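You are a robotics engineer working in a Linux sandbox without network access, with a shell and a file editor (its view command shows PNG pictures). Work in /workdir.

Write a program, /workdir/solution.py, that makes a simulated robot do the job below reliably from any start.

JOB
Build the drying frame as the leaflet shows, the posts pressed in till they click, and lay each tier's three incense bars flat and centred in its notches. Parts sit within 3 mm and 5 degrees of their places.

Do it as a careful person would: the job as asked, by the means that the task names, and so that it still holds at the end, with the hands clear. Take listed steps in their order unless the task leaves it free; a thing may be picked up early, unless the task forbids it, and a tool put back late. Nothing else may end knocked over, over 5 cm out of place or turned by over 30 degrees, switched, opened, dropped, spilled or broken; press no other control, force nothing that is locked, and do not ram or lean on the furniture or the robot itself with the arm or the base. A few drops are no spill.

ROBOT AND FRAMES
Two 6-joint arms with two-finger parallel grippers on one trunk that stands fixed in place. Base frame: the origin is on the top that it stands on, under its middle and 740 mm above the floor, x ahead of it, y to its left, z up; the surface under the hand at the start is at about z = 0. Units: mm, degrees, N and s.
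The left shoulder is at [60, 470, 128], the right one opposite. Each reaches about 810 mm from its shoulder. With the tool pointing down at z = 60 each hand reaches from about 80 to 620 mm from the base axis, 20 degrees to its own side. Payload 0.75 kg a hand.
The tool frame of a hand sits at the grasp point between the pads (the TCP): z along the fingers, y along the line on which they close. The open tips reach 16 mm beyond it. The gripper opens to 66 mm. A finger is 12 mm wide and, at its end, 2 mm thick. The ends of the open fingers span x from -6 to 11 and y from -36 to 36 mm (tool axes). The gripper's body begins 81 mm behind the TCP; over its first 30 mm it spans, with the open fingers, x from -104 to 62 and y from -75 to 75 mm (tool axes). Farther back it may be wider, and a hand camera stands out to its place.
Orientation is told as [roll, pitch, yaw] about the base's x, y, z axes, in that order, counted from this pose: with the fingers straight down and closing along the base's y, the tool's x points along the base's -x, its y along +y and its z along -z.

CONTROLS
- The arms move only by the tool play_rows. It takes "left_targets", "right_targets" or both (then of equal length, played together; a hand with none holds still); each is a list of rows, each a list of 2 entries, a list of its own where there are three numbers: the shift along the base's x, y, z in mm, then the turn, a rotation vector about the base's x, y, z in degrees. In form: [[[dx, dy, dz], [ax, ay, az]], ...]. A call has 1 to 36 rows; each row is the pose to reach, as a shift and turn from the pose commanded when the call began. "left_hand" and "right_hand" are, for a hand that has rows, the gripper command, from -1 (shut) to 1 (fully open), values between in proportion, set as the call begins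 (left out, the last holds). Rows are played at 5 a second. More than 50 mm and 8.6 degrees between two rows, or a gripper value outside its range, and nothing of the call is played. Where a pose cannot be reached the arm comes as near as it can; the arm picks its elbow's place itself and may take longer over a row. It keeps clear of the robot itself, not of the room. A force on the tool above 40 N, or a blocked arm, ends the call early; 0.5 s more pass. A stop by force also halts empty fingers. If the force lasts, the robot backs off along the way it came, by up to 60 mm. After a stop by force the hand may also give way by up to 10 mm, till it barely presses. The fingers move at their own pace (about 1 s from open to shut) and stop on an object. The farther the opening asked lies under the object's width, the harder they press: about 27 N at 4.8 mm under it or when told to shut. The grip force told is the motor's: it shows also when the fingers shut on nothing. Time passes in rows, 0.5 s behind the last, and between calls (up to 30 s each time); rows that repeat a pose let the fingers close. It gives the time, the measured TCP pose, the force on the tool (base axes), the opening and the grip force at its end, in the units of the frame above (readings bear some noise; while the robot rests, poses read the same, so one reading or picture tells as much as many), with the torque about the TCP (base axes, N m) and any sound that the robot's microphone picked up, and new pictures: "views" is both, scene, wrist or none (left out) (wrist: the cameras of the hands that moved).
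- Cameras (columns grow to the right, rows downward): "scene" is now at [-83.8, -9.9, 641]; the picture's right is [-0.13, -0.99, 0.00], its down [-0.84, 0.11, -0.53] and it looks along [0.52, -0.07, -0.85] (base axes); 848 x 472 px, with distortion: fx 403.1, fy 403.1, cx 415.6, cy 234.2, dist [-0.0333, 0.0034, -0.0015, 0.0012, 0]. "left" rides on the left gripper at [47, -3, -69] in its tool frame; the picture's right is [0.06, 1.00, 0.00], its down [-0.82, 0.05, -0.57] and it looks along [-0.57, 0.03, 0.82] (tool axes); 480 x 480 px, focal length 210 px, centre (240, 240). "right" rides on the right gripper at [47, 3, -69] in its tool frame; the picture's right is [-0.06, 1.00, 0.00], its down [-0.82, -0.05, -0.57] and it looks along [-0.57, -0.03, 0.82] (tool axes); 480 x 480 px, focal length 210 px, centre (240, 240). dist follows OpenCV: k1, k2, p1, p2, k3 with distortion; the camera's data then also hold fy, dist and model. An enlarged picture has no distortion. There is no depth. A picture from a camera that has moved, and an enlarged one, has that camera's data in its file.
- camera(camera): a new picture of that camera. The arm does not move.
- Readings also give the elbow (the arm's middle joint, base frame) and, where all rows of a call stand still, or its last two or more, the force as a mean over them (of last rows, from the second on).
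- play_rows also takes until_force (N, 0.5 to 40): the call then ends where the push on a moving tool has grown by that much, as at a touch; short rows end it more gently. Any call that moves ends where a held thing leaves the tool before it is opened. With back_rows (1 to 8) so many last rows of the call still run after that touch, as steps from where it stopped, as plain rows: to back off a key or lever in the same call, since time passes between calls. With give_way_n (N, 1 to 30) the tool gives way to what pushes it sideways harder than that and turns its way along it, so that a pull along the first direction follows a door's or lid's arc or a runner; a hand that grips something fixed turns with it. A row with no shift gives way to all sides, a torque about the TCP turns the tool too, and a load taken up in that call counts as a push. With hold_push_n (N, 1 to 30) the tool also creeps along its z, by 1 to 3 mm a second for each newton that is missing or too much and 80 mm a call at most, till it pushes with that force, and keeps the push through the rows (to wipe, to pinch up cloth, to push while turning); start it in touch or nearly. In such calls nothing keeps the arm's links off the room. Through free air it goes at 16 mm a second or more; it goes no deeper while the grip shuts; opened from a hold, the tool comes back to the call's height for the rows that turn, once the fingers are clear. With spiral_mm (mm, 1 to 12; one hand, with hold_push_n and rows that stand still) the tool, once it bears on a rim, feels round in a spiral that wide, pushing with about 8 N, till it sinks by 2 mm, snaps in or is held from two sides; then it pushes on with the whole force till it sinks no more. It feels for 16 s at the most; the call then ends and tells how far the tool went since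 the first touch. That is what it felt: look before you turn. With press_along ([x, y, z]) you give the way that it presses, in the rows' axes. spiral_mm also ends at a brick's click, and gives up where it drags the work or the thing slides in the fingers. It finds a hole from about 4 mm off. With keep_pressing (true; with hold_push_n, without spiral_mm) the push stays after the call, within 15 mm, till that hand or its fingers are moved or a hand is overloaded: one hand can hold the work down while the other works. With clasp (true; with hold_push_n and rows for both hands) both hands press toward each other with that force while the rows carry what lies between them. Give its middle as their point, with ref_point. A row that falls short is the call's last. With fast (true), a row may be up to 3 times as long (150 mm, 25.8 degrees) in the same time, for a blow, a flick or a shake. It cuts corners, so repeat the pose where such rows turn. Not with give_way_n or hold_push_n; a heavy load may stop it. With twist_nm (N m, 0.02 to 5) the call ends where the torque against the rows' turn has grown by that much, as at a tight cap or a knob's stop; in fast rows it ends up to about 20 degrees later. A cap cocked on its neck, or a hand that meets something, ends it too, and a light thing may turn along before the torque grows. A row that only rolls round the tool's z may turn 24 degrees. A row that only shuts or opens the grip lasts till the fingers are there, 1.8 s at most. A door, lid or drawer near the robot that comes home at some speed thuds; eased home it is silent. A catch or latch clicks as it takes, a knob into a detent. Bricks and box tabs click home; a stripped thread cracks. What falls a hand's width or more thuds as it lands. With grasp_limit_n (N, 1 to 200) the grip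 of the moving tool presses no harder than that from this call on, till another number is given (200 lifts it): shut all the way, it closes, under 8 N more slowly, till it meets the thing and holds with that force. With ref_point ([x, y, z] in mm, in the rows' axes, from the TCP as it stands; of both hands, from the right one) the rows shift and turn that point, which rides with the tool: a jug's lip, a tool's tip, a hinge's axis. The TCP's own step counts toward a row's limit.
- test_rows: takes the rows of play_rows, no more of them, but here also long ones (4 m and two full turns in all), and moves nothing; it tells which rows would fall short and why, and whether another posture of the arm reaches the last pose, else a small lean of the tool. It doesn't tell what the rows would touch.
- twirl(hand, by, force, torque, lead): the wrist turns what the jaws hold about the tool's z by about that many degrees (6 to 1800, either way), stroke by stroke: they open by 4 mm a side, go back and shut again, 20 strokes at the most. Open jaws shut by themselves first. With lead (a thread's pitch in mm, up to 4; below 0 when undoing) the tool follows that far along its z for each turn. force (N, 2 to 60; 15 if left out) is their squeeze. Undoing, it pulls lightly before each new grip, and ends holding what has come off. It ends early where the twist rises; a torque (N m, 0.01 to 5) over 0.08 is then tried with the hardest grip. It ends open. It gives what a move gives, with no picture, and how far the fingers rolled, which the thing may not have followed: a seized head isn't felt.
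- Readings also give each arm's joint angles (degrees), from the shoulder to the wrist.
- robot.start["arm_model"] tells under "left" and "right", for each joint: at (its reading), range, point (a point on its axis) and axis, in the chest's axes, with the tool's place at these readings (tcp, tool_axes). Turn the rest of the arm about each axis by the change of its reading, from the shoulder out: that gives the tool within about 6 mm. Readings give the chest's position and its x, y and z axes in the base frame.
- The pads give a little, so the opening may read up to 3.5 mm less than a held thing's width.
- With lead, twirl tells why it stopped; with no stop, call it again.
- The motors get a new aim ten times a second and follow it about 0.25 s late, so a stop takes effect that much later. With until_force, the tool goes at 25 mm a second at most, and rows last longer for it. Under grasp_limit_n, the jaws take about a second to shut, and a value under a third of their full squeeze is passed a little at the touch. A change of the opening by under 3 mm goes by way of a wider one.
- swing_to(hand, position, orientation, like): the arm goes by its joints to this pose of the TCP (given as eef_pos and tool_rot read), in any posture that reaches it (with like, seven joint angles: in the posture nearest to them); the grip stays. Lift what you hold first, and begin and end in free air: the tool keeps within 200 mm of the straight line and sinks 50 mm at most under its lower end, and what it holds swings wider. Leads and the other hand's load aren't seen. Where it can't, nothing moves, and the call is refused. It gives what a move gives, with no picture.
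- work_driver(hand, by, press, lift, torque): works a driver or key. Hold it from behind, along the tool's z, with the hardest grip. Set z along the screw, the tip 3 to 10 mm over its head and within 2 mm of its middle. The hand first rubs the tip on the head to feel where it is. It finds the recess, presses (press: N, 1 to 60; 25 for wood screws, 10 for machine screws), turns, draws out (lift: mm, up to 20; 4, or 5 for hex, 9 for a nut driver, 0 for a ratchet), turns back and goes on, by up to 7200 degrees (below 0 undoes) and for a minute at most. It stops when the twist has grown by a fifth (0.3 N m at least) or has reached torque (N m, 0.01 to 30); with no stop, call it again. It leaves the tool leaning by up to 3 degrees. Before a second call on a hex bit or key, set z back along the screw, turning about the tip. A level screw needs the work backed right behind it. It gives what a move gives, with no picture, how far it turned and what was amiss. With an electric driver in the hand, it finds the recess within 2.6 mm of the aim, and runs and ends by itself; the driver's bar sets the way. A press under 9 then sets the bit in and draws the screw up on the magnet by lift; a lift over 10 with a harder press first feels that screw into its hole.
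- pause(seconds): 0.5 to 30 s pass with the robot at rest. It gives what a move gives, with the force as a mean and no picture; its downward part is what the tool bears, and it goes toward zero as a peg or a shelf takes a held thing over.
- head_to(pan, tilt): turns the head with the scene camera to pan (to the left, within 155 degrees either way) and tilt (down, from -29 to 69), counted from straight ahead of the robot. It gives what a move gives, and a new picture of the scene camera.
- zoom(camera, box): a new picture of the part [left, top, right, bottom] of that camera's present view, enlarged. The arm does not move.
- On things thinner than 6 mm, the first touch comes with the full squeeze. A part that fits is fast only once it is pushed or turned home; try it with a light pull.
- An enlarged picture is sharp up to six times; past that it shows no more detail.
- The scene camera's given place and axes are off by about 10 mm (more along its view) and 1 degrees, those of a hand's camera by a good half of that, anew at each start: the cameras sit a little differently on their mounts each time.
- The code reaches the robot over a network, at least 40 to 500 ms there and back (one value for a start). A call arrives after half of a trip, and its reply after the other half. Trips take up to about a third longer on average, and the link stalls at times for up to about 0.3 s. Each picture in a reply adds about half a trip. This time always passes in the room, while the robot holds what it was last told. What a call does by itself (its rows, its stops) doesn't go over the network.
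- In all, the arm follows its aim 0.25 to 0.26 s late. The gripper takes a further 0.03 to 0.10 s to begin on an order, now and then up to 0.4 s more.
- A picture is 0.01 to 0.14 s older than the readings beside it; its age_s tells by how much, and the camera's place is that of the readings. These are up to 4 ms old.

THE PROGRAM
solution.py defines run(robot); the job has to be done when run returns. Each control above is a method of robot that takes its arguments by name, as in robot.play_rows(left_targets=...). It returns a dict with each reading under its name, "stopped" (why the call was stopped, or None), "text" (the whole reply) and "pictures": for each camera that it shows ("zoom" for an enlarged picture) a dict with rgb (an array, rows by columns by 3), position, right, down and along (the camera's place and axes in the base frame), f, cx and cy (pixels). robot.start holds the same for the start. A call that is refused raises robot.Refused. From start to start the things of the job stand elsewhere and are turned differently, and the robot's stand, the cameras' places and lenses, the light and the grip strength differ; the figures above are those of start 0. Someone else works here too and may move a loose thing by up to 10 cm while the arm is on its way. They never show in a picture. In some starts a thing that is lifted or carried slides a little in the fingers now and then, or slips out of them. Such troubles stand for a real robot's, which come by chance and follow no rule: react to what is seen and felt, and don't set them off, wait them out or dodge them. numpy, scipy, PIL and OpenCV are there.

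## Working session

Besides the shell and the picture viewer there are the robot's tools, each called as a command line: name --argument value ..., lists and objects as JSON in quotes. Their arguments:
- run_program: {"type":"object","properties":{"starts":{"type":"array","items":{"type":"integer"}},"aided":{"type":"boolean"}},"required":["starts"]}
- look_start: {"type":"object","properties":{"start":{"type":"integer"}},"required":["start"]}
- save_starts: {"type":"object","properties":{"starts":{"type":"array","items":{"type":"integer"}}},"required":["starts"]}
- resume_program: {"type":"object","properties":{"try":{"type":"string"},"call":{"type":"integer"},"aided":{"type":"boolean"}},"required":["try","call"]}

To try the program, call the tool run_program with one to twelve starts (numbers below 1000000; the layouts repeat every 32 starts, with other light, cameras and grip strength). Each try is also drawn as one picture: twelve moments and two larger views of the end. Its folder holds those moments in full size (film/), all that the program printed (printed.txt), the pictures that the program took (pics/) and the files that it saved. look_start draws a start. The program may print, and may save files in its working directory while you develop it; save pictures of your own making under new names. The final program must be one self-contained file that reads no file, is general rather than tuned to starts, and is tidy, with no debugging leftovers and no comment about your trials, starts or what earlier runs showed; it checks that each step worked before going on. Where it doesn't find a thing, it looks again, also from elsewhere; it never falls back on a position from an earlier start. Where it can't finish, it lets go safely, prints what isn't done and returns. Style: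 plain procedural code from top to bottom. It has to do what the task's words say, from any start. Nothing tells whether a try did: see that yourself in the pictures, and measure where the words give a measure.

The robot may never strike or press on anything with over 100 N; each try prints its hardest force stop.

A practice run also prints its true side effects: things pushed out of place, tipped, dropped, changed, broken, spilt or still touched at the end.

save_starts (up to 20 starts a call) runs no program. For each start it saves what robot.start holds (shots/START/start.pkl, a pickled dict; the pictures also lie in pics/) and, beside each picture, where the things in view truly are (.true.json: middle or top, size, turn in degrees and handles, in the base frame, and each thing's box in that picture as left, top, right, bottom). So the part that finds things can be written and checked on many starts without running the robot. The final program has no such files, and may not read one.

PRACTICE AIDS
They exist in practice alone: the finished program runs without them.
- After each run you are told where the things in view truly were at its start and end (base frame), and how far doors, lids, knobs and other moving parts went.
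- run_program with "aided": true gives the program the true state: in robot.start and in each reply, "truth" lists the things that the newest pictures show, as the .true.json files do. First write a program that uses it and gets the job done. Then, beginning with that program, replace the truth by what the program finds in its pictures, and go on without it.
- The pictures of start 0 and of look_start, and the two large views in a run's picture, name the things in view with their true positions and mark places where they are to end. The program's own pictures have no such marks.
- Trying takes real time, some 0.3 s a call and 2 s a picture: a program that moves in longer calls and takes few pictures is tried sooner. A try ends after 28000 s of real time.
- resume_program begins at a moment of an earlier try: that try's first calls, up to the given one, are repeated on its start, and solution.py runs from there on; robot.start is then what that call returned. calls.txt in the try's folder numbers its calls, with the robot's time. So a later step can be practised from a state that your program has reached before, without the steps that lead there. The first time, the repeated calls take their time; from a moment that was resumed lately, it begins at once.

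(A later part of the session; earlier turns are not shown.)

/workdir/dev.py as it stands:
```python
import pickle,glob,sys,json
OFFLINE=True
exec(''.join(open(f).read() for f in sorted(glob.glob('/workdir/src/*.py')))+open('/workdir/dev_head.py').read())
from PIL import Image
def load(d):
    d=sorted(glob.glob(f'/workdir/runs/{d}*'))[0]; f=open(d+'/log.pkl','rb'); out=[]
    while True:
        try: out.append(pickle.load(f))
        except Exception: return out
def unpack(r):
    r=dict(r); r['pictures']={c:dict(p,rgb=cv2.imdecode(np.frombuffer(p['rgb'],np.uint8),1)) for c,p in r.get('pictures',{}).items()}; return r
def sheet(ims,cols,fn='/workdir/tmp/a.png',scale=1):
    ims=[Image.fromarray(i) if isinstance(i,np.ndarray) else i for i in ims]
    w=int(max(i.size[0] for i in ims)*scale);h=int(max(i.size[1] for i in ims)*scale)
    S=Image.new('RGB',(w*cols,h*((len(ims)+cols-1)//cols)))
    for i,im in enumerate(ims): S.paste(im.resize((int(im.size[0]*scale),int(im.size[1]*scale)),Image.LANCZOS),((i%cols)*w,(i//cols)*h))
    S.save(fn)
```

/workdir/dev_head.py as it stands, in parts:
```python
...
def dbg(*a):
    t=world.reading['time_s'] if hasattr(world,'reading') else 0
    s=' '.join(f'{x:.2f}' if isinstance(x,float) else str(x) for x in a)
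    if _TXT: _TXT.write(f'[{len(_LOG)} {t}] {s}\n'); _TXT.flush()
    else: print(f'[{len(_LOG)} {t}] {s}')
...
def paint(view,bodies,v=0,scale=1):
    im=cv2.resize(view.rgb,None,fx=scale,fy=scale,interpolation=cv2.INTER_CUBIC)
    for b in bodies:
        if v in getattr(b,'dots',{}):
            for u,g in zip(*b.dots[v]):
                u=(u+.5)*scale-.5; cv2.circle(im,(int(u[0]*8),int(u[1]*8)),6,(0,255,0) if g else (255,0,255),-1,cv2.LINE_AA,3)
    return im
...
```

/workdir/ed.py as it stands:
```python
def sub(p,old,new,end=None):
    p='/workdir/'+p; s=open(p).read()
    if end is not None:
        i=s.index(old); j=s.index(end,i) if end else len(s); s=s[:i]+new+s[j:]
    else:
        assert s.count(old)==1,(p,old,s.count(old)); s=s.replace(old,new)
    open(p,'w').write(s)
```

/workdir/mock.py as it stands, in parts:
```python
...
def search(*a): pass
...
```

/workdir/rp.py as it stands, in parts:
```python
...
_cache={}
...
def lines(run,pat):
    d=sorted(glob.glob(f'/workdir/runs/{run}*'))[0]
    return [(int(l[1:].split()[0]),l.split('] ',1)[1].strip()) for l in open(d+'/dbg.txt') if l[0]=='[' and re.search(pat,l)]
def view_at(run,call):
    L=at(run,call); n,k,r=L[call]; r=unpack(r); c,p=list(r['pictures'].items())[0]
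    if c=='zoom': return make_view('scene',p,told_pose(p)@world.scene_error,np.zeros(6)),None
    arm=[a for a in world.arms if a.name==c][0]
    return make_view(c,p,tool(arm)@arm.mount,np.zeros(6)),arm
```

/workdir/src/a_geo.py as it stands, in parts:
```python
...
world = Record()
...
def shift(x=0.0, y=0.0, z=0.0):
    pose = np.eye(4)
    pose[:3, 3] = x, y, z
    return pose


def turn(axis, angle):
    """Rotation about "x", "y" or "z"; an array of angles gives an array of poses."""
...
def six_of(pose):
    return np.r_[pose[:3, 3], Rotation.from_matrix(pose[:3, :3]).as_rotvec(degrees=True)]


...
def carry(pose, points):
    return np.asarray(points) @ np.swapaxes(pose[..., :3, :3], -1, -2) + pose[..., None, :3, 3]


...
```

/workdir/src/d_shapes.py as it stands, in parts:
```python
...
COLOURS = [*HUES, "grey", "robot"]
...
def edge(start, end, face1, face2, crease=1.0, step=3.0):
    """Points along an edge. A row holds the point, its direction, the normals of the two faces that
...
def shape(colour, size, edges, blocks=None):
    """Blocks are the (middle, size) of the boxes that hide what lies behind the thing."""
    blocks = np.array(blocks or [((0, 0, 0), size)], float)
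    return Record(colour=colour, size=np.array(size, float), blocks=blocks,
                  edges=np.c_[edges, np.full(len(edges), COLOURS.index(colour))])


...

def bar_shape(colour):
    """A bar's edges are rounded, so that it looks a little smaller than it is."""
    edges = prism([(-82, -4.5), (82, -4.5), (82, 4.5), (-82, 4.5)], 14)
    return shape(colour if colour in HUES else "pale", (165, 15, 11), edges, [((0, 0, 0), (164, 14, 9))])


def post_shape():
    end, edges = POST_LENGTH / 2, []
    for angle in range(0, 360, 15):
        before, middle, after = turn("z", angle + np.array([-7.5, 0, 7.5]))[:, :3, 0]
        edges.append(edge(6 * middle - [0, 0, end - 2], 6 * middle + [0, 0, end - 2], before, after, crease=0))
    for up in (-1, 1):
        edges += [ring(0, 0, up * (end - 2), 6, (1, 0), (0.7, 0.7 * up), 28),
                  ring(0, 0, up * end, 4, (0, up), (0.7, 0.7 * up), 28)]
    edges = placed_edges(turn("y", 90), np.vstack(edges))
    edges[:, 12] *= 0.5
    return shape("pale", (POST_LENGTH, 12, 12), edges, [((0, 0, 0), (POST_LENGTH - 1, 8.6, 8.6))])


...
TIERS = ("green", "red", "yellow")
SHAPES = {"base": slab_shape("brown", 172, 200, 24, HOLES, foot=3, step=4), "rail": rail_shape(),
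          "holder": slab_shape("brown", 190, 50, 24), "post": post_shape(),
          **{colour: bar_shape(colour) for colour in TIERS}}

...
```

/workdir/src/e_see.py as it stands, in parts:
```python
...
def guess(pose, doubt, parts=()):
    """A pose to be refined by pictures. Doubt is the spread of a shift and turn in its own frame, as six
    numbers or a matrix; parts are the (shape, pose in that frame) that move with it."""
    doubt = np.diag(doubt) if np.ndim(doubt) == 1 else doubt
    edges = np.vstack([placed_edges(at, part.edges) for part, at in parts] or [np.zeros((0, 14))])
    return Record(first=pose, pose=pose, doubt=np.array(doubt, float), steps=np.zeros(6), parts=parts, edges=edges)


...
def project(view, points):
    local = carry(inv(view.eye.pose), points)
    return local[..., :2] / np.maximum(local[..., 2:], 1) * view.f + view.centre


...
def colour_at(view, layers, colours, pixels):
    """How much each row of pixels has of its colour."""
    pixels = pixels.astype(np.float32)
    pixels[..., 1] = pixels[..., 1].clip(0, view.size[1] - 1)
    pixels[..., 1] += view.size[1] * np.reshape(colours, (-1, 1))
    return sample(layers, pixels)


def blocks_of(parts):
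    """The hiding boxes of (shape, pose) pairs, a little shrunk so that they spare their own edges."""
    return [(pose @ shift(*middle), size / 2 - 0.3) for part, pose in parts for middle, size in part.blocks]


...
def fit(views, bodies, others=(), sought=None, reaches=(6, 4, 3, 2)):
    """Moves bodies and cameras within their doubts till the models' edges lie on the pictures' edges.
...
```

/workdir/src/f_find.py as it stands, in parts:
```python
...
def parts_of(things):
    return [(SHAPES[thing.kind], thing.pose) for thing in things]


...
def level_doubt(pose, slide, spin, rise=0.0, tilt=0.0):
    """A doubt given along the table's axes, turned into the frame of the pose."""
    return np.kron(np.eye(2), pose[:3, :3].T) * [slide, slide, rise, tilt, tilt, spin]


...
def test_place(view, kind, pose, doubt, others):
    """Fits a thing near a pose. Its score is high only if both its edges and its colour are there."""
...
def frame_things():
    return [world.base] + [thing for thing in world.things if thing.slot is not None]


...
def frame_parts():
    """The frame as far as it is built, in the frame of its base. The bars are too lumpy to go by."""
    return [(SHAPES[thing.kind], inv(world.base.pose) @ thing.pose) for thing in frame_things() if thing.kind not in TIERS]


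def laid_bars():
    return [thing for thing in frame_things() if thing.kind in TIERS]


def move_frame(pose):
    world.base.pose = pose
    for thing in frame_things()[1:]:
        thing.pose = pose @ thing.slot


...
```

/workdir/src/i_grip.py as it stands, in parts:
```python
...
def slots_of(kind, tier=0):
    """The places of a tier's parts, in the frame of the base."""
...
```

```bash
cd /workdir; cat > truth18.py <<'E'
T18={6:((421,-48,-81),[(412,11),(430,-107),(412,10),(430,-107),(430,-107),(412,10)],[(421,-48),(387,-53),(455,-44),(453,-43),(422,-49),(388,-53),(387,-54),(422,-52),(454,-43)]),
7:((380,-57,-88),[(377,2),(381,-117),(378,2),(381,-117),(378,2),(382,-117)],[(346,-59),(379,-58),(413,-56),(345,-58),(379,-58),(414,-56),(380,-56),(347,-58),(413,-55)]),
8:((412,-46,-90),[(412,-106),(412,-105),(412,14),(412,14),(413,14),(413,-105)],[(413,-46),(447,-45),(380,-47),(411,-46),(379,-45),(447,-46),(412,-46),(447,-46),(379,-46)]),
10:((406,-25,-93),[(404,-85),(409,35),(410,34),(404,-85),(410,34),(404,-85)],[(407,-25),(373,-23),(440,-27),(408,-26),(374,-23),(441,-26),(407,-24),(373,-24),(441,-25)]),
12:((402,-34,-88),[(400,26),(404,-94),(400,26),(404,-94),(400,26),(405,-94)],[(403,-34),(369,-36),(436,-32),(403,-33),(436,-33),(370,-34),(368,-35),(403,-34),(437,-32)]),
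14:((409,-75,-91),[(408,-134),(410,-15),(411,-16),(407,-134),(411,-16),(407,-135)],[(374,-75),(409,-74),(443,-76),(443,-75),(376,-73),(408,-75),(444,-76),(409,-74),(375,-74)]),
15:((362,-10,-86),[(358,49),(366,-70),(357,49),(367,-70),(358,49),(367,-70)],[(361,-9),(396,-8),(328,-13),(398,-8),(364,-10),(329,-13),(398,-9),(363,-10),(329,-13)])}
E
cat > t40.py <<'E'
exec(open('rp.py').read()); exec(open('truth18.py').read())
ims=[]
for s,(b,rails,bars) in T18.items():
    run=f'018_start{s}'; mid=(np.mean(rails,0)*3+b[:2])/4; R=turn('z',b[2]+90)[:2,:2]
    tr=(np.array(bars)-mid)@R
    for tier,col in enumerate(TIERS):
        call=lines(run,'placed '+col)[-1][0]
        view,_=view_at(run,call)
        # frame as of then
        locate=guess(world.base.pose,[3,3,0,0,0,1],frame_parts()); fit([view],[locate],parts_of(laid_bars())); move_frame(locate.pose)
        for slot in slots_of(col,tier):
            pose=world.base.pose@slot; t=tr[3*tier:3*tier+3]; t=t[np.argmin(np.abs(t[:,0]-slot[0,3]))]-slot[:2,3]
            body=test_place(view,col,pose,level_doubt(pose,5,1.5,.2,.2),[x for x in frame_things() if x.kind not in TIERS])
            off=six_of(inv(pose)@body.pose); P=pose@shift(0,off[1])@turn('z',off[5])
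            along=np.arange(70,92,.25)+.125; ends=[]
            for side in (-1,1):
                e=[colour_at(view,view.layers,COLOURS.index(SHAPES[col].colour),project(view,carry(P,[[side*x,y,4.5] for x in along]))[None]).mean()*22+70 for y in(-4,0,4)]
                ends.append(e)
            ends=np.array(ends); m=ends.mean(1)
            print(s,col,'true along %.1f across %.1f | fit %.1f %.1f | ends'%(t[1],-t[0],off[0],off[1]),ends.ravel().round(1),'len %.1f mid %.1f  err %.1f'%(m.sum(),(m[1]-m[0])/2,(m[1]-m[0])/2-t[1]))
    del _cache[run]
E
python3 t40.py | grep -v "^\["
```

```text
6 green true along 0.6 across 0.3 | fit 0.3 0.3 | ends [70.  71.8 73.1 82.8 82.7 82.8] len 154.4 mid 5.6  err 4.9
6 green true along 0.2 across -0.0 | fit -0.4 -0.1 | ends [81.9 82.1 77.8 82.  81.9 82.1] len 162.6 mid 0.7  err 0.5
6 green true along -1.1 across -0.2 | fit -1.2 -0.8 | ends [83.  82.9 82.9 80.8 81.1 81.3] len 164.0 mid -1.0  err 0.2
6 red true along 0.5 across -0.7 | fit -0.3 -0.9 | ends [71.7 72.2 73.1 82.4 82.4 82.5] len 154.8 mid 5.1  err 4.6
6 red true along -0.9 across -0.9 | fit -0.9 -1.1 | ends [82.5 83.2 83.3 81.1 81.4 82.3] len 164.6 mid -0.7  err 0.2
6 red true along 0.2 across 1.6 | fit -0.5 0.7 | ends [83.  82.8 83.  82.1 82.5 82.5] len 165.3 mid -0.3  err -0.5
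6 yellow true along -0.4 across 0.5 | fit -0.0 -0.3 | ends [79.4 80.8 82.2 78.8 80.3 82.3] len 161.3 mid -0.2  err 0.2
6 yellow true along -3.9 across -0.4 | fit -0.0 -0.9 | ends [85.6 84.  83.  78.3 78.6 78.3] len 162.6 mid -2.9  err 1.0
6 yellow true along 0.0 across 0.6 | fit 0.3 -0.5 | ends [91.  89.1 79.5 82.8 82.8 82.2] len 169.1 mid -2.0  err -2.0
7 green true along -0.5 across -0.3 | fit -0.9 -0.3 | ends [74.9 76.6 77.8 80.9 81.  81. ] len 157.4 mid 2.3  err 2.7
7 green true along -0.6 across 0.6 | fit -0.4 0.7 | ends [82.5 82.2 71.7 81.3 81.4 81.5] len 160.2 mid 1.3  err 1.9
7 green true along 0.2 across 0.6 | fit 0.3 0.8 | ends [81.5 81.8 81.5 81.8 82.4 82. ] len 163.6 mid 0.2  err 0.0
7 red true along 0.6 across 0.6 | fit 0.1 0.3 | ends [76.4 76.6 77.6 82.  82.4 82.6] len 159.2 mid 2.7  err 2.2
7 red true along -0.6 across 0.6 | fit -1.0 0.5 | ends [83.3 83.2 82.2 81.7 81.9 81.2] len 164.5 mid -0.7  err -0.1
7 red true along 0.2 across -0.4 | fit -0.1 -0.1 | ends [82.8 82.4 81.4 82.8 82.8 81.9] len 164.7 mid 0.1  err -0.0
7 yellow true along 0.5 across -1.4 | fit 0.3 -0.6 | ends [79.1 80.6 81.9 79.3 81.1 82.7] len 161.6 mid 0.2  err -0.3
7 yellow true along 1.4 across -0.4 | fit 1.2 -0.2 | ends [78.2 79.6 80.9 80.  82.2 83.8] len 161.6 mid 1.2  err -0.2
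7 yellow true along 1.2 across 0.6 | fit 0.8 0.3 | ends [81.1 79.5 78.  83.8 83.  82.2] len 162.5 mid 1.7  err 0.5
8 green true along -1.2 across -1.8 | fit -1.7 -1.6 | ends [78.8 79.9 80.4 80.2 80.2 80.2] len 159.9 mid 0.3  err 1.5
8 green true along -0.2 across -0.8 | fit -0.7 -0.6 | ends [82.4 80.5 73.6 81.2 81.3 81.1] len 160.0 mid 1.2  err 1.4
8 green true along 0.8 across -0.8 | fit 0.5 -0.8 | ends [81.1 81.5 81.2 82.2 82.4 82.4] len 163.6 mid 0.5  err -0.2
8 red true along 0.8 across -0.8 | fit 0.5 -0.8 | ends [78.  78.4 79.5 83.  83.  83.4] len 161.7 mid 2.2  err 1.5
8 red true along -0.2 across 1.2 | fit -0.7 1.0 | ends [83.1 83.2 82.6 82.  82.2 81.6] len 164.9 mid -0.5  err -0.3
8 red true along -0.2 across -0.8 | fit -0.1 -0.7 | ends [82.4 83.1 82.7 82.3 82.7 82.7] len 165.3 mid -0.1  err 0.2
8 yellow true along -0.2 across -0.8 | fit -0.0 -1.1 | ends [80.2 81.6 82.1 79.3 81.3 82.5] len 162.4 mid -0.1  err 0.1
8 yellow true along -0.2 across 0.2 | fit 0.1 0.7 | ends [80.  81.5 82.  78.9 81.1 82.6] len 162.1 mid -0.2  err 0.1
8 yellow true along -0.2 across -0.8 | fit -0.8 -0.9 | ends [82.  80.9 79.7 81.7 81.  80. ] len 161.8 mid 0.0  err 0.3
10 green true along 0.5 across -0.3 | fit 0.2 -0.8 | ends [79.6 80.3 80.8 81.1 81.3 82.2] len 161.8 mid 0.6  err 0.2
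10 green true along 0.3 across -0.4 | fit 0.6 -0.5 | ends [81.2 81.  76.2 82.4 82.4 79.2] len 160.8 mid 1.0  err 0.7
10 green true along -0.0 across 0.6 | fit -0.1 -0.1 | ends [82.1 82.  81.9 81.7 82.  81.9] len 163.9 mid -0.1  err -0.1
10 red true along 0.5 across -1.3 | fit 0.3 -0.9 | ends [80.9 80.9 80.7 82.2 82.6 82.3] len 163.2 mid 0.8  err 0.2
10 red true along -0.7 across -1.4 | fit -0.7 -0.9 | ends [83.1 83.  82.7 82.2 82.5 81.6] len 165.0 mid -0.4  err 0.3
10 red true along 1.1 across -0.4 | fit 0.9 -0.7 | ends [81.4 82.  81.  83.5 84.  82.9] len 164.9 mid 1.0  err -0.0
10 yellow true along -0.5 across -0.4 | fit -0.9 -0.7 | ends [82.6 81.4 80.1 82.4 81.1 80.1] len 162.5 mid -0.1  err 0.4
10 yellow true along 1.3 across -0.3 | fit 1.0 -0.1 | ends [80.9 79.9 78.9 83.8 82.8 81.7] len 162.7 mid 1.5  err 0.2
10 yellow true along 2.0 across -0.3 | fit 1.4 -0.4 | ends [79.5 78.4 77.3 84.2 82.9 82.1] len 161.4 mid 2.3  err 0.3
12 green true along -0.8 across -0.8 | fit -0.6 -0.3 | ends [77.3 78.5 79.5 81.5 81.6 81.6] len 160.0 mid 1.6  err 2.4
12 green true along -0.0 across -0.9 | fit -0.6 -0.5 | ends [82.4 82.6 74.5 81.1 81.4 81.5] len 161.2 mid 0.8  err 0.8
12 green true along 0.8 across 0.1 | fit 1.1 -0.3 | ends [80.7 80.7 80.7 82.9 83.  83. ] len 163.7 mid 1.1  err 0.3
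12 red true along 1.1 across -1.9 | fit 1.2 -1.2 | ends [78.2 77.8 77.6 84.  84.2 83.3] len 161.7 mid 3.0  err 1.9
12 red true along 1.0 across -0.9 | fit 0.3 -0.4 | ends [82.  82.2 81.3 83.  83.3 82.6] len 164.8 mid 0.6  err -0.4
12 red true along -0.2 across 0.1 | fit -0.1 0.3 | ends [82.  82.6 82.8 82.3 82.3 82.3] len 164.8 mid -0.1  err 0.1
12 yellow true along 0.2 across 0.1 | fit 0.6 0.2 | ends [81.4 80.2 79.1 83.7 82.6 81.5] len 162.8 mid 1.2  err 1.0
12 yellow true along -0.0 across -0.9 | fit 0.3 -0.4 | ends [79.9 81.1 81.7 79.5 81.6 83.1] len 162.3 mid 0.2  err 0.3
12 yellow true along 0.8 across -0.9 | fit 0.2 -0.4 | ends [80.7 79.9 78.2 82.9 82.3 81. ] len 161.7 mid 1.2  err 0.5
14 green true along -0.6 across 1.0 | fit -0.7 0.6 | ends [76.4 77.6 78.4 81.2 81.2 81.2] len 158.6 mid 1.9  err 2.5
14 green true along 1.0 across 0.0 | fit 0.4 -0.5 | ends [81.5 77.7 70.1 82.3 82.2 82.2] len 158.7 mid 2.9  err 1.9
14 green true along -0.4 across -0.0 | fit 0.1 -0.3 | ends [81.9 81.7 81.6 81.8 81.9 81.8] len 163.6 mid 0.1  err 0.5
14 red true along 1.4 across -1.0 | fit 0.9 -1.2 | ends [75.8 76.7 77.8 83.1 83.4 83.8] len 160.2 mid 3.3  err 1.9
14 red true along -0.0 across 1.0 | fit -0.2 0.4 | ends [82.7 82.7 83.  82.  82.2 82.5] len 165.1 mid -0.3  err -0.3
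14 red true along 0.6 across 0.0 | fit 0.7 0.1 | ends [81.7 81.9 81.1 83.2 83.6 82.7] len 164.7 mid 0.8  err 0.2
14 yellow true along 0.4 across 0.0 | fit 0.1 -0.8 | ends [80.8 79.4 78.6 83.3 82.6 81.9] len 162.2 mid 1.5  err 1.1
14 yellow true along 1.0 across 0.0 | fit 0.2 -0.9 | ends [80.8 79.5 78.7 83.6 82.9 81.9] len 162.5 mid 1.6  err 0.6
14 yellow true along -0.4 across -1.0 | fit -0.4 -1.1 | ends [79.6 81.1 82.5 78.5 80.1 81.5] len 161.1 mid -0.5  err -0.1
15 green true along -0.2 across 0.2 | fit 0.2 0.4 | ends [75.  76.2 77.7 82.2 82.4 82. ] len 158.5 mid 2.9  err 3.2
15 green true along 1.5 across 1.0 | fit 1.1 1.2 | ends [80.9 80.5 79.5 83.2 83.3 82.9] len 163.4 mid 1.4  err -0.0
15 green true along 0.0 across 0.0 | fit -0.1 0.4 | ends [81.5 81.9 81.8 81.6 81.9 82.1] len 163.6 mid 0.1  err 0.1
15 red true along -0.3 across -0.8 | fit -0.2 -0.7 | ends [78.8 77.7 77.  82.8 82.6 82.2] len 160.4 mid 2.4  err 2.7
15 red true along 0.2 across -1.9 | fit 0.3 -1.6 | ends [81.8 82.  81.2 83.1 83.5 82.6] len 164.7 mid 0.7  err 0.4
15 red true along -0.1 across -2.0 | fit -0.7 -1.4 | ends [82.9 83.3 83.2 81.9 81.6 81.8] len 164.9 mid -0.7  err -0.5
15 yellow true along -0.3 across -0.8 | fit 0.2 -0.6 | ends [80.  80.9 82.1 79.5 81.3 82.8] len 162.2 mid 0.1  err 0.4
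15 yellow true along 0.3 across -0.9 | fit 0.0 -0.5 | ends [79.9 80.8 82.1 79.3 81.7 82.9] len 162.2 mid 0.2  err -0.1
15 yellow true along -1.1 across -1.9 | fit -1.7 -1.6 | ends [82.9 81.7 80.7 81.2 80.  79. ] len 161.9 mid -0.9  err 0.3
```

```bash
cd /workdir; cat > t41.py <<'E'
exec(open('rp.py').read())
run='018_start6'
view,_=view_at(run,577)
locate=guess(world.base.pose,[3,3,0,0,0,1],frame_parts()); fit([view],[locate],parts_of(laid_bars())); move_frame(locate.pose)
pose=world.base.pose@slots_of('yellow',2)[1]
others=parts_of([x for x in frame_things() if x.kind not in TIERS])
ims=[]
for reaches in (None,(6,),(6,4),(6,4,3),(6,4,3,2)):
    body=guess(pose,level_doubt(pose,5,1.5,.2,.2),[(SHAPES['yellow'],np.eye(4))])
    if reaches is None: search(view,body,blocks_of(others+[(SHAPES['yellow'],pose)])); print(six_of(inv(pose)@body.pose)); continue
    fit([view],[body],others,reaches=reaches); print(reaches,six_of(inv(pose)@body.pose))
    im=paint(view,[body],0,4); c=project(view,carry(pose,[[82,0,0],[-82,0,0]]))*4
    ims+= [im[int(y)-100:int(y)+100,int(x)-120:int(x)+120] for x,y in c]
sheet(ims,4,scale=1.5)
E
python3 t41.py
```

```text
[-0.85 -1.55  0.   -0.    0.    0.18]
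(6,) [-0.81 -0.78  0.   -0.01 -0.   -0.03]
(6, 4) [-0.02 -0.8   0.   -0.01 -0.    0.01]
(6, 4, 3) [-0.02 -0.85  0.   -0.01 -0.    0.02]
(6, 4, 3, 2) [-0.02 -0.86  0.   -0.01 -0.    0.07]
```

View /workdir/tmp/a.png

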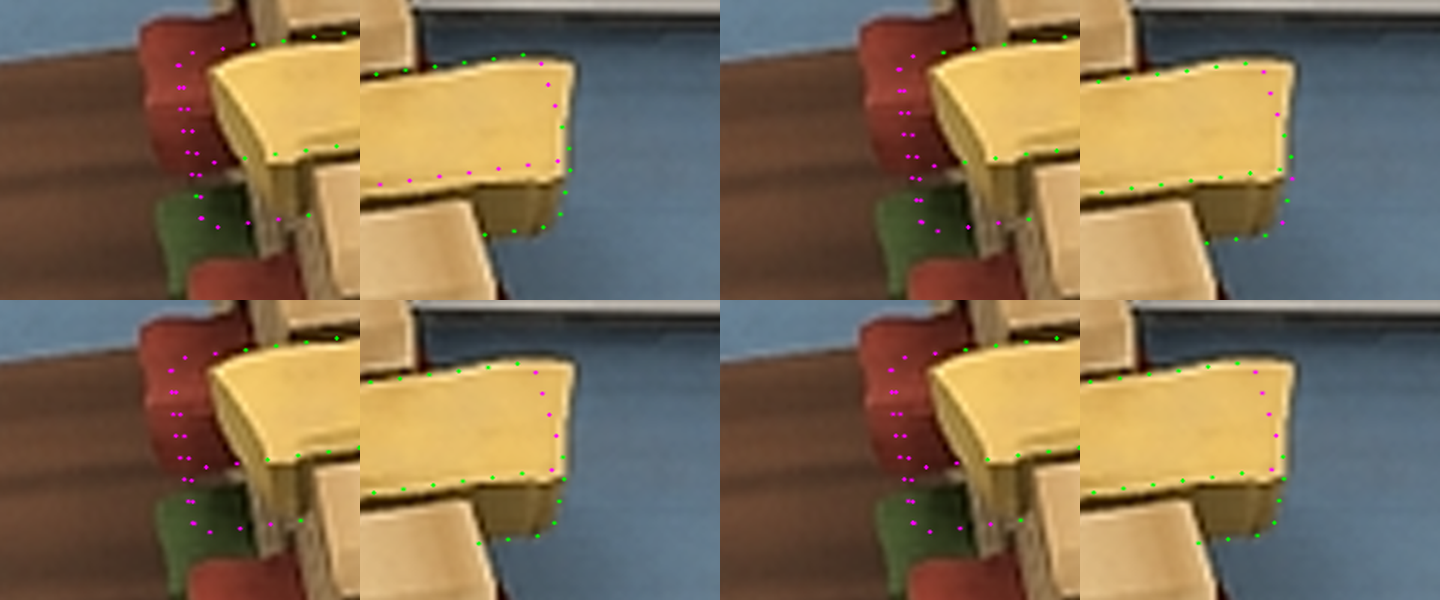

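```bash
cd /workdir; python3 - <<'E'
from ed import sub
sub('src/d_shapes.py','def bar_shape(colour):','''def bar_shape(colour, length):
    """A bar's edges are rounded and its ends cut askew, so only the middle of each end is drawn."""
    x, y, z = length / 2, 7, 4.5
    edges = [edge((2 - x, v * y, w * z), (x - 2, v * y, w * z), (0, v, 0), (0, 0, w)) for v in (-1, 1) for w in (-1, 1)]
    edges += [edge((u * x, -3, w * z), (u * x, 3, w * z), (u, 0, 0), (0, 0, w), step=0.8) for u in (-1, 1) for w in (-1, 1)]
    return shape(colour, (165, 15, 11), np.vstack(edges), [((0, 0, 0), (length, 2 * y, 2 * z))])


''','def post_shape')
sub('src/d_shapes.py','''          **{colour: bar_shape(colour) for colour in TIERS}}''','''          "green": bar_shape("green", 163.6), "red": bar_shape("red", 164.8), "yellow": bar_shape("pale", 162)}''')
E
cat > t40.py <<'E'
exec(open('rp.py').read()); exec(open('truth18.py').read())
E={c:[] for c in TIERS}
for s,(b,rails,bars) in T18.items():
    run=f'018_start{s}'; mid=(np.mean(rails,0)*3+b[:2])/4; R=turn('z',b[2]+90)[:2,:2]
    tr=(np.array(bars)-mid)@R
    for tier,col in enumerate(TIERS):
        call=lines(run,'placed '+col)[-1][0]
        view,_=view_at(run,call)
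        locate=guess(world.base.pose,[3,3,0,0,0,1],frame_parts()); fit([view],[locate],parts_of(laid_bars())); move_frame(locate.pose)
        for slot in slots_of(col,tier):
            pose=world.base.pose@slot; t=tr[3*tier:3*tier+3]; t=t[np.argmin(np.abs(t[:,0]-slot[0,3]))]-slot[:2,3]
            others=[x for x in frame_things() if norm(x.pose[:3,3]-pose[:3,3])>3]
            r=[]
            for d in (0,-2,2,-4,4,-8,8):
                P=pose@shift(d)
                body=test_place(view,col,P,level_doubt(P,5,1.5,.2,.2),others); r.append(six_of(inv(pose)@body.pose)[0]-t[1])
            E[col].append(r)
            if np.abs(r).max()>1.1: print(s,col,'true %.1f'%t[1],np.round(r,1),body.score)
    del _cache[run]
for c in E: print(c,np.mean(E[c],0),np.std(E[c],0))
E
python3 t40.py | grep -v "^\["
```

```text
6 red true 0.5 [-1.4 -1.4 -1.4 -1.5 -1.4 -1.5  7.5] 0.7787626835245882
6 yellow true 0.0 [-1.  -8.3 -8.2 -8.3 -8.2 -8.3 -8.2] 0.7797759433962266
green [-0.01 -0.26  0.09 -0.36  0.13 -0.43  0.19] [0.37 0.39 0.39 0.39 0.39 0.35 0.43]
red [-0.18 -0.2  -0.18 -0.21 -0.17 -0.23  0.28] [0.41 0.41 0.4  0.41 0.4  0.42 1.65]
yellow [-0.05 -0.42 -0.36 -0.48 -0.32 -0.63 -0.14] [0.47 1.8  1.8  1.79 1.81 1.76 1.84]
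```

```bash
cd /workdir; cat t31.py; echo ------; cat t19.py | head -40; echo -----; cat mock.py; ls t*.py | xargs grep -l "find_missing"
```

```text
exec(open('rp.py').read())
import time
def replay_aims(run,kinds,perturb=None):
    pl=lines(run,r'^\[\d+ [\d.]+\] plan ')
    for (c,l),(c2,_) in zip(pl,pl[1:]+[(9999,'')]):
        kind=l.split()[1]
        if not re.match(kinds,kind): continue
        aims=[a for a,_ in lines(run,'aim frame') if c<a<c2]
        if not aims: continue
        at(run,c); tier=0 if kind=='post' else (len([t for t in things_of('rail') if t.slot is not None])-(kind!='rail'))//2
        slots=[slot for slot in slots_of(kind, tier) if not any(norm(slot[:3, 3] - thing.slot[:3, 3]) < 1 for thing in frame_things()[1:])]
        plan=plan_move([t for t in things_of(kind) if t.slot is None], slots[:1] if kind == "post" else slots)
        arm=plan.arm; arm.load=plan.thing; arm.in_hand=inv(plan.grip)
        if perturb is not None:
            h=held_guess(arm,np.ones(6)); set_steps(h,np.array(perturb,float)); take_in(arm,h)
        print('==',l[:60],[x for a,x in lines(run,'shut|placed') if c<a<=c2])
        for a in aims[:1]:
            world.robot=Fake(_cache[run],a-2); t=time.time()
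            g=aim(arm,plan.goal); print('   in_hand vs plan',six_of(plan.grip@arm.in_hand),f'{time.time()-t:.1f}s')
if __name__=='__main__':
    replay_aims(sys.argv[1],sys.argv[2],eval(sys.argv[3]) if len(sys.argv)>3 else None)
    sheet([cv2.resize(i,(i.shape[1]*360//i.shape[0],360),interpolation=cv2.INTER_AREA) for i in SNAPS[:8]],4)
------
exec(open('dev.py').read())
PAL={'table':(60,120,255),'green':(0,255,0),'pale':(255,200,0),'brown':(120,60,0),'red':(255,0,0),'grey':(90,90,90),'robot':(0,0,0)}
def labels(v):
    im=np.full(v.rgb.shape,255,np.uint8)
    for k,c in PAL.items(): im[v.masks[k]]=c
    return im
def views(run):
    L=load(run); world.balance={}; out=[]
    for h in SIDES: make_view(h,unpack(L[0][2])['pictures'][h],np.eye(4),np.zeros(6))
    for i,(n,k,r) in enumerate(L):
        if i and r.get('pictures'):
            for c,p in unpack(r)['pictures'].items(): out.append((i,k.get('camera',c),p))
    return out
if __name__=='__main__':
    ims=[]
    for run,ix in (('009_start13',(2,6)),('009_start4',(4,)),('009_start7',(8,))):
        V=views(run); make_view('scene',V[0][2],np.eye(4),np.zeros(6))
        for i in ix:
            j,c,p=V[i+1]; v=make_view(c,p,told_pose(p),np.zeros(6)); ims+=[v.rgb,labels(v)]; print(world.balance)
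    sheet(ims,4,scale=.8); ims=[]
    for run in ('009_start7','009_start4'):
        V=views(run); make_view('scene',V[0][2],np.eye(4),np.zeros(6)); j,c,p=V[-1]; v=make_view(c,p,told_pose(p),np.zeros(6)); ims+=[v.rgb,labels(v)]
    sheet(ims,2,'tmp/b.png',scale=.9)
-----
"""kinematic stand-in for the robot: catches python errors in planning and handling"""
exec(open('t24.py').read().split("if __name__")[0])
QUIET=True; _dbg=dbg
def dbg(*a):
    if not QUIET or a[0] in('plan','MISHAP','turn'): _dbg(*a)
snap=lambda *a:None
class Mock:
    class Refused(Exception): pass
    def __init__(s):
        s.r=dict(world.reading); s.cmd={a.name:a.command for a in world.arms}; s.n=0
    def play_rows(s,**k):
        s.n+=1; s.r=dict(s.r,stopped=None,heard='snap')
        for a in world.arms:
            n=a.name
            if n+'_targets' in k:
                rows=np.array(k[n+'_targets']).reshape(-1,6); assert np.isfinite(rows).all() and len(rows)<=36
                P=[s.cmd[n]]+[nudged(s.cmd[n],r) for r in rows]
                for p,q in zip(P,P[1:]): g=gap(p,q); assert norm(g[:3])<50 and norm(g[3:])<8.6,g
                s.cmd[n]=P[-1]; s.r['time_s']=round(s.r['time_s']+len(rows)/5+1,1)
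                q=joints_for(a,P[-1]); q=q+LAG[:,0]+LAG[:,1]*weight_torques(a,q); assert np.isfinite(q).all(); T=tool_at(a,q)
                s.r[n+'_eef_pos']=T[:3,3]; s.r[n+'_tool_rot']=Rotation.from_matrix((T@inv(DOWN))[:3,:3]).as_euler('xyz',degrees=True)
                s.r[n+'_joint angles']=np.insert(q*([-1,1,1,-1,1,-1] if n=='left' else 1),2,0)
                if n+'_hand' in k:
                    w=(k[n+'_hand']+1)*33
                    for t in world.things:
                        o=inv(t.pose)@T@shift(*PAD); h=SHAPES[t.kind].size/2
                        if t is a.load: w=max(w,2*h[1]-1); t.pose=T@a.in_hand
                        elif (np.abs(o[:3,3])<h+2).all(): w=max(w,(2*h[1] if t.kind=='post' else 2*h[np.abs(o[:3,1]).argmax()])-1)
                    s.r[n+'_width']=w
        return s.r
def fit(views,bodies,others=(),sought=None):
    for b in bodies: b.match=np.ones(len(views)); b.shown=np.ones(len(views))*100
def search(*a): pass
def filled(*a): return 1,1
def hand_view(arm): return Record(eye=guess(tool(arm)@arm.mount,np.zeros(6)))
def scene_view(*a): return Record(eye=guess(np.eye(4),np.zeros(6)))
def survey(): pass
def setup(s):
    truth_world(s); world.robot=Mock(); world.random=np.random.default_rng(0); world.snapped=False; world.mishaps=0
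    for a in world.arms: a.parked=True; follow(a,joint_line(joints(a),a.rest))
    for k in NEEDED:
        if lacking(k): print('lacks',k,lacking(k))
if __name__=='__main__':
    for s in map(int,sys.argv[1:]):
        setup(s); t=time.time()
        wake_up=lambda r:None; get_bearings=lambda:None
        run(None); print(s,'calls',world.robot.n,'cpu',time.time()-t)
t15.py
t17.py
```

```bash
cd /workdir; mkdir -p old/src_018; cp src/* old/src_018/; cat t17.py | head -40; cat > t39.py <<'E'
import re,glob,sys,numpy as np
for d in sorted(glob.glob('runs/01[478]_*')):
    out=[];n=0
    for l in open(d+'/dbg.txt'):
        if ' plan ' in l: kind=l.split()[3]; n+=1; k=0
        if 'aim frame' in l:
            k+=1
            v=np.array(re.search(r'held \[([^\]]*)\]',l).group(1).split(),float)
            if np.abs(v[:3]).max()>2.4 or np.abs(v[3:]).max()>2.4: out.append((l.split()[0][1:],kind,k,v.round(1).tolist()))
    if n: print(d,n,out)
E
python3 t39.py
```

```text
exec(open('t15.py').read().split("KN=")[0])
for s in map(int,sys.argv[1:]):
    st=pickle.load(open(f'shots/{s}/start.pkl','rb')); p=undist(st['pictures']['scene']); world.balance={}; world.things=[]; world.reading=st
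    v=make_view('scene',p,told_pose(p),np.zeros(6)); t0=time.time(); find_table(v)
    f=io.StringIO()
    with contextlib.redirect_stdout(f): find_missing(v)
    print(s,{k:len(things_of(k)) for k in NEEDED if len(things_of(k))!=NEEDED[k]},round(time.time()-t0,1))
    if len(sys.argv)<3: print(f.getvalue())
    if not things_of('base'): continue
    world.base=things_of('base')[0]; world.leaflet=find_leaflet(v); print(world.far,world.right,np.array(world.leaflet),world.base.pose[:2,3])
    world.arms=[new_arm(n) for n in SIDES]
    for arm in world.arms: arm.mount=built_mount(arm); arm.rest = joints_for(arm, shift(290, 400 * SIDES[arm.name], 275) @ DOWN)
    for arm in world.arms:
        t0=time.time(); V=viewpoints(arm,7); O=obstacles(arm); q=arm.rest; n=[]
        for T in V+[tool_at(arm,arm.rest)]:
            q2=joints_for(arm,T); n.append(len(way_between(arm,q,q2,66,O))); q=q2
        print(arm.name,room_along(arm,arm.rest,66,O),n,time.time()-t0)
        if len(sys.argv)<3: print(joints_for(arm,np.array(V)))
runs/014_start13 16 [('224', 'green', 1, [-2.9, 0.1, 0.2, 0.1, 1.0, -0.0]), ('291', 'green', 1, [-0.0, 0.2, -0.2, -0.1, 2.6, 0.1])]
runs/014_start17 16 [('219', 'green', 1, [2.1, 0.1, -1.0, -0.0, -2.6, 0.2]), ('245', 'green', 1, [-2.7, 0.1, 0.4, -0.0, 1.0, -0.0]), ('348', 'red', 1, [2.9, 0.1, -0.6, 0.4, 2.1, -0.0]), ('376', 'red', 1, [1.0, -0.2, -0.9, -0.2, 4.8, -0.1])]
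runs/014_start4 1 []
runs/017_start0 20 []
runs/017_start1 20 [('117', 'post', 1, [3.6, 0.0, -0.6, -0.1, -0.4, -0.0]), ('217', 'green', 1, [0.4, 0.1, 2.9, 0.1, -0.2, -0.0]), ('275', 'green', 1, [-0.6, 0.0, 0.1, -0.1, -2.4, -0.0]), ('395', 'red', 1, [-2.3, -0.0, 3.1, -0.0, -0.4, -0.1]), ('502', 'rail', 1, [-0.2, -0.1, -0.5, 0.0, 3.1, -0.0]), ('581', 'yellow', 2, [2.5, -0.0, 0.1, 0.6, -0.0, -0.0])]
runs/017_start2 21 []
runs/017_start3 22 [('339', 'rail', 1, [-0.0, -0.1, -1.0, 0.4, -2.9, -0.3]), ('441', 'rail', 1, [0.2, -0.1, -1.4, -0.6, -4.9, 1.3])]
runs/017_start4 2 []
runs/017_start5 24 [('173', 'rail', 1, [0.0, -0.0, -0.8, 0.7, -2.7, 0.0]), ('502', 'rail', 1, [0.1, -0.1, -0.8, 0.1, 3.4, 0.1])]
runs/018_start10 24 [('402', 'red', 2, [-3.4, -0.1, -0.7, 0.0, -0.0, 0.1]), ('635', 'yellow', 1, [-1.9, -0.0, 2.9, -0.5, -0.2, 0.3])]
runs/018_start12 20 [('65', 'post', 1, [-2.9, -0.0, 0.6, -0.0, 2.1, 0.0]), ('281', 'green', 1, [-0.5, 0.0, -2.8, -0.0, 0.4, 0.1]), ('429', 'rail', 1, [0.6, -0.1, -1.6, -0.1, 3.0, -0.1]), ('515', 'yellow', 2, [3.8, -0.0, -0.4, 0.3, 0.1, -0.0])]
runs/018_start14 21 [('93', 'post', 1, [2.6, 0.2, 2.7, -0.0, 4.5, -0.1]), ('151', 'post', 1, [3.8, 0.1, 1.4, -0.0, -0.4, -0.2])]
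runs/018_start15 19 []
runs/018_start6 21 [('423', 'rail', 1, [0.4, 0.1, -0.9, 0.3, 2.5, -0.1])]
runs/018_start7 19 []
runs/018_start8 22 []
```

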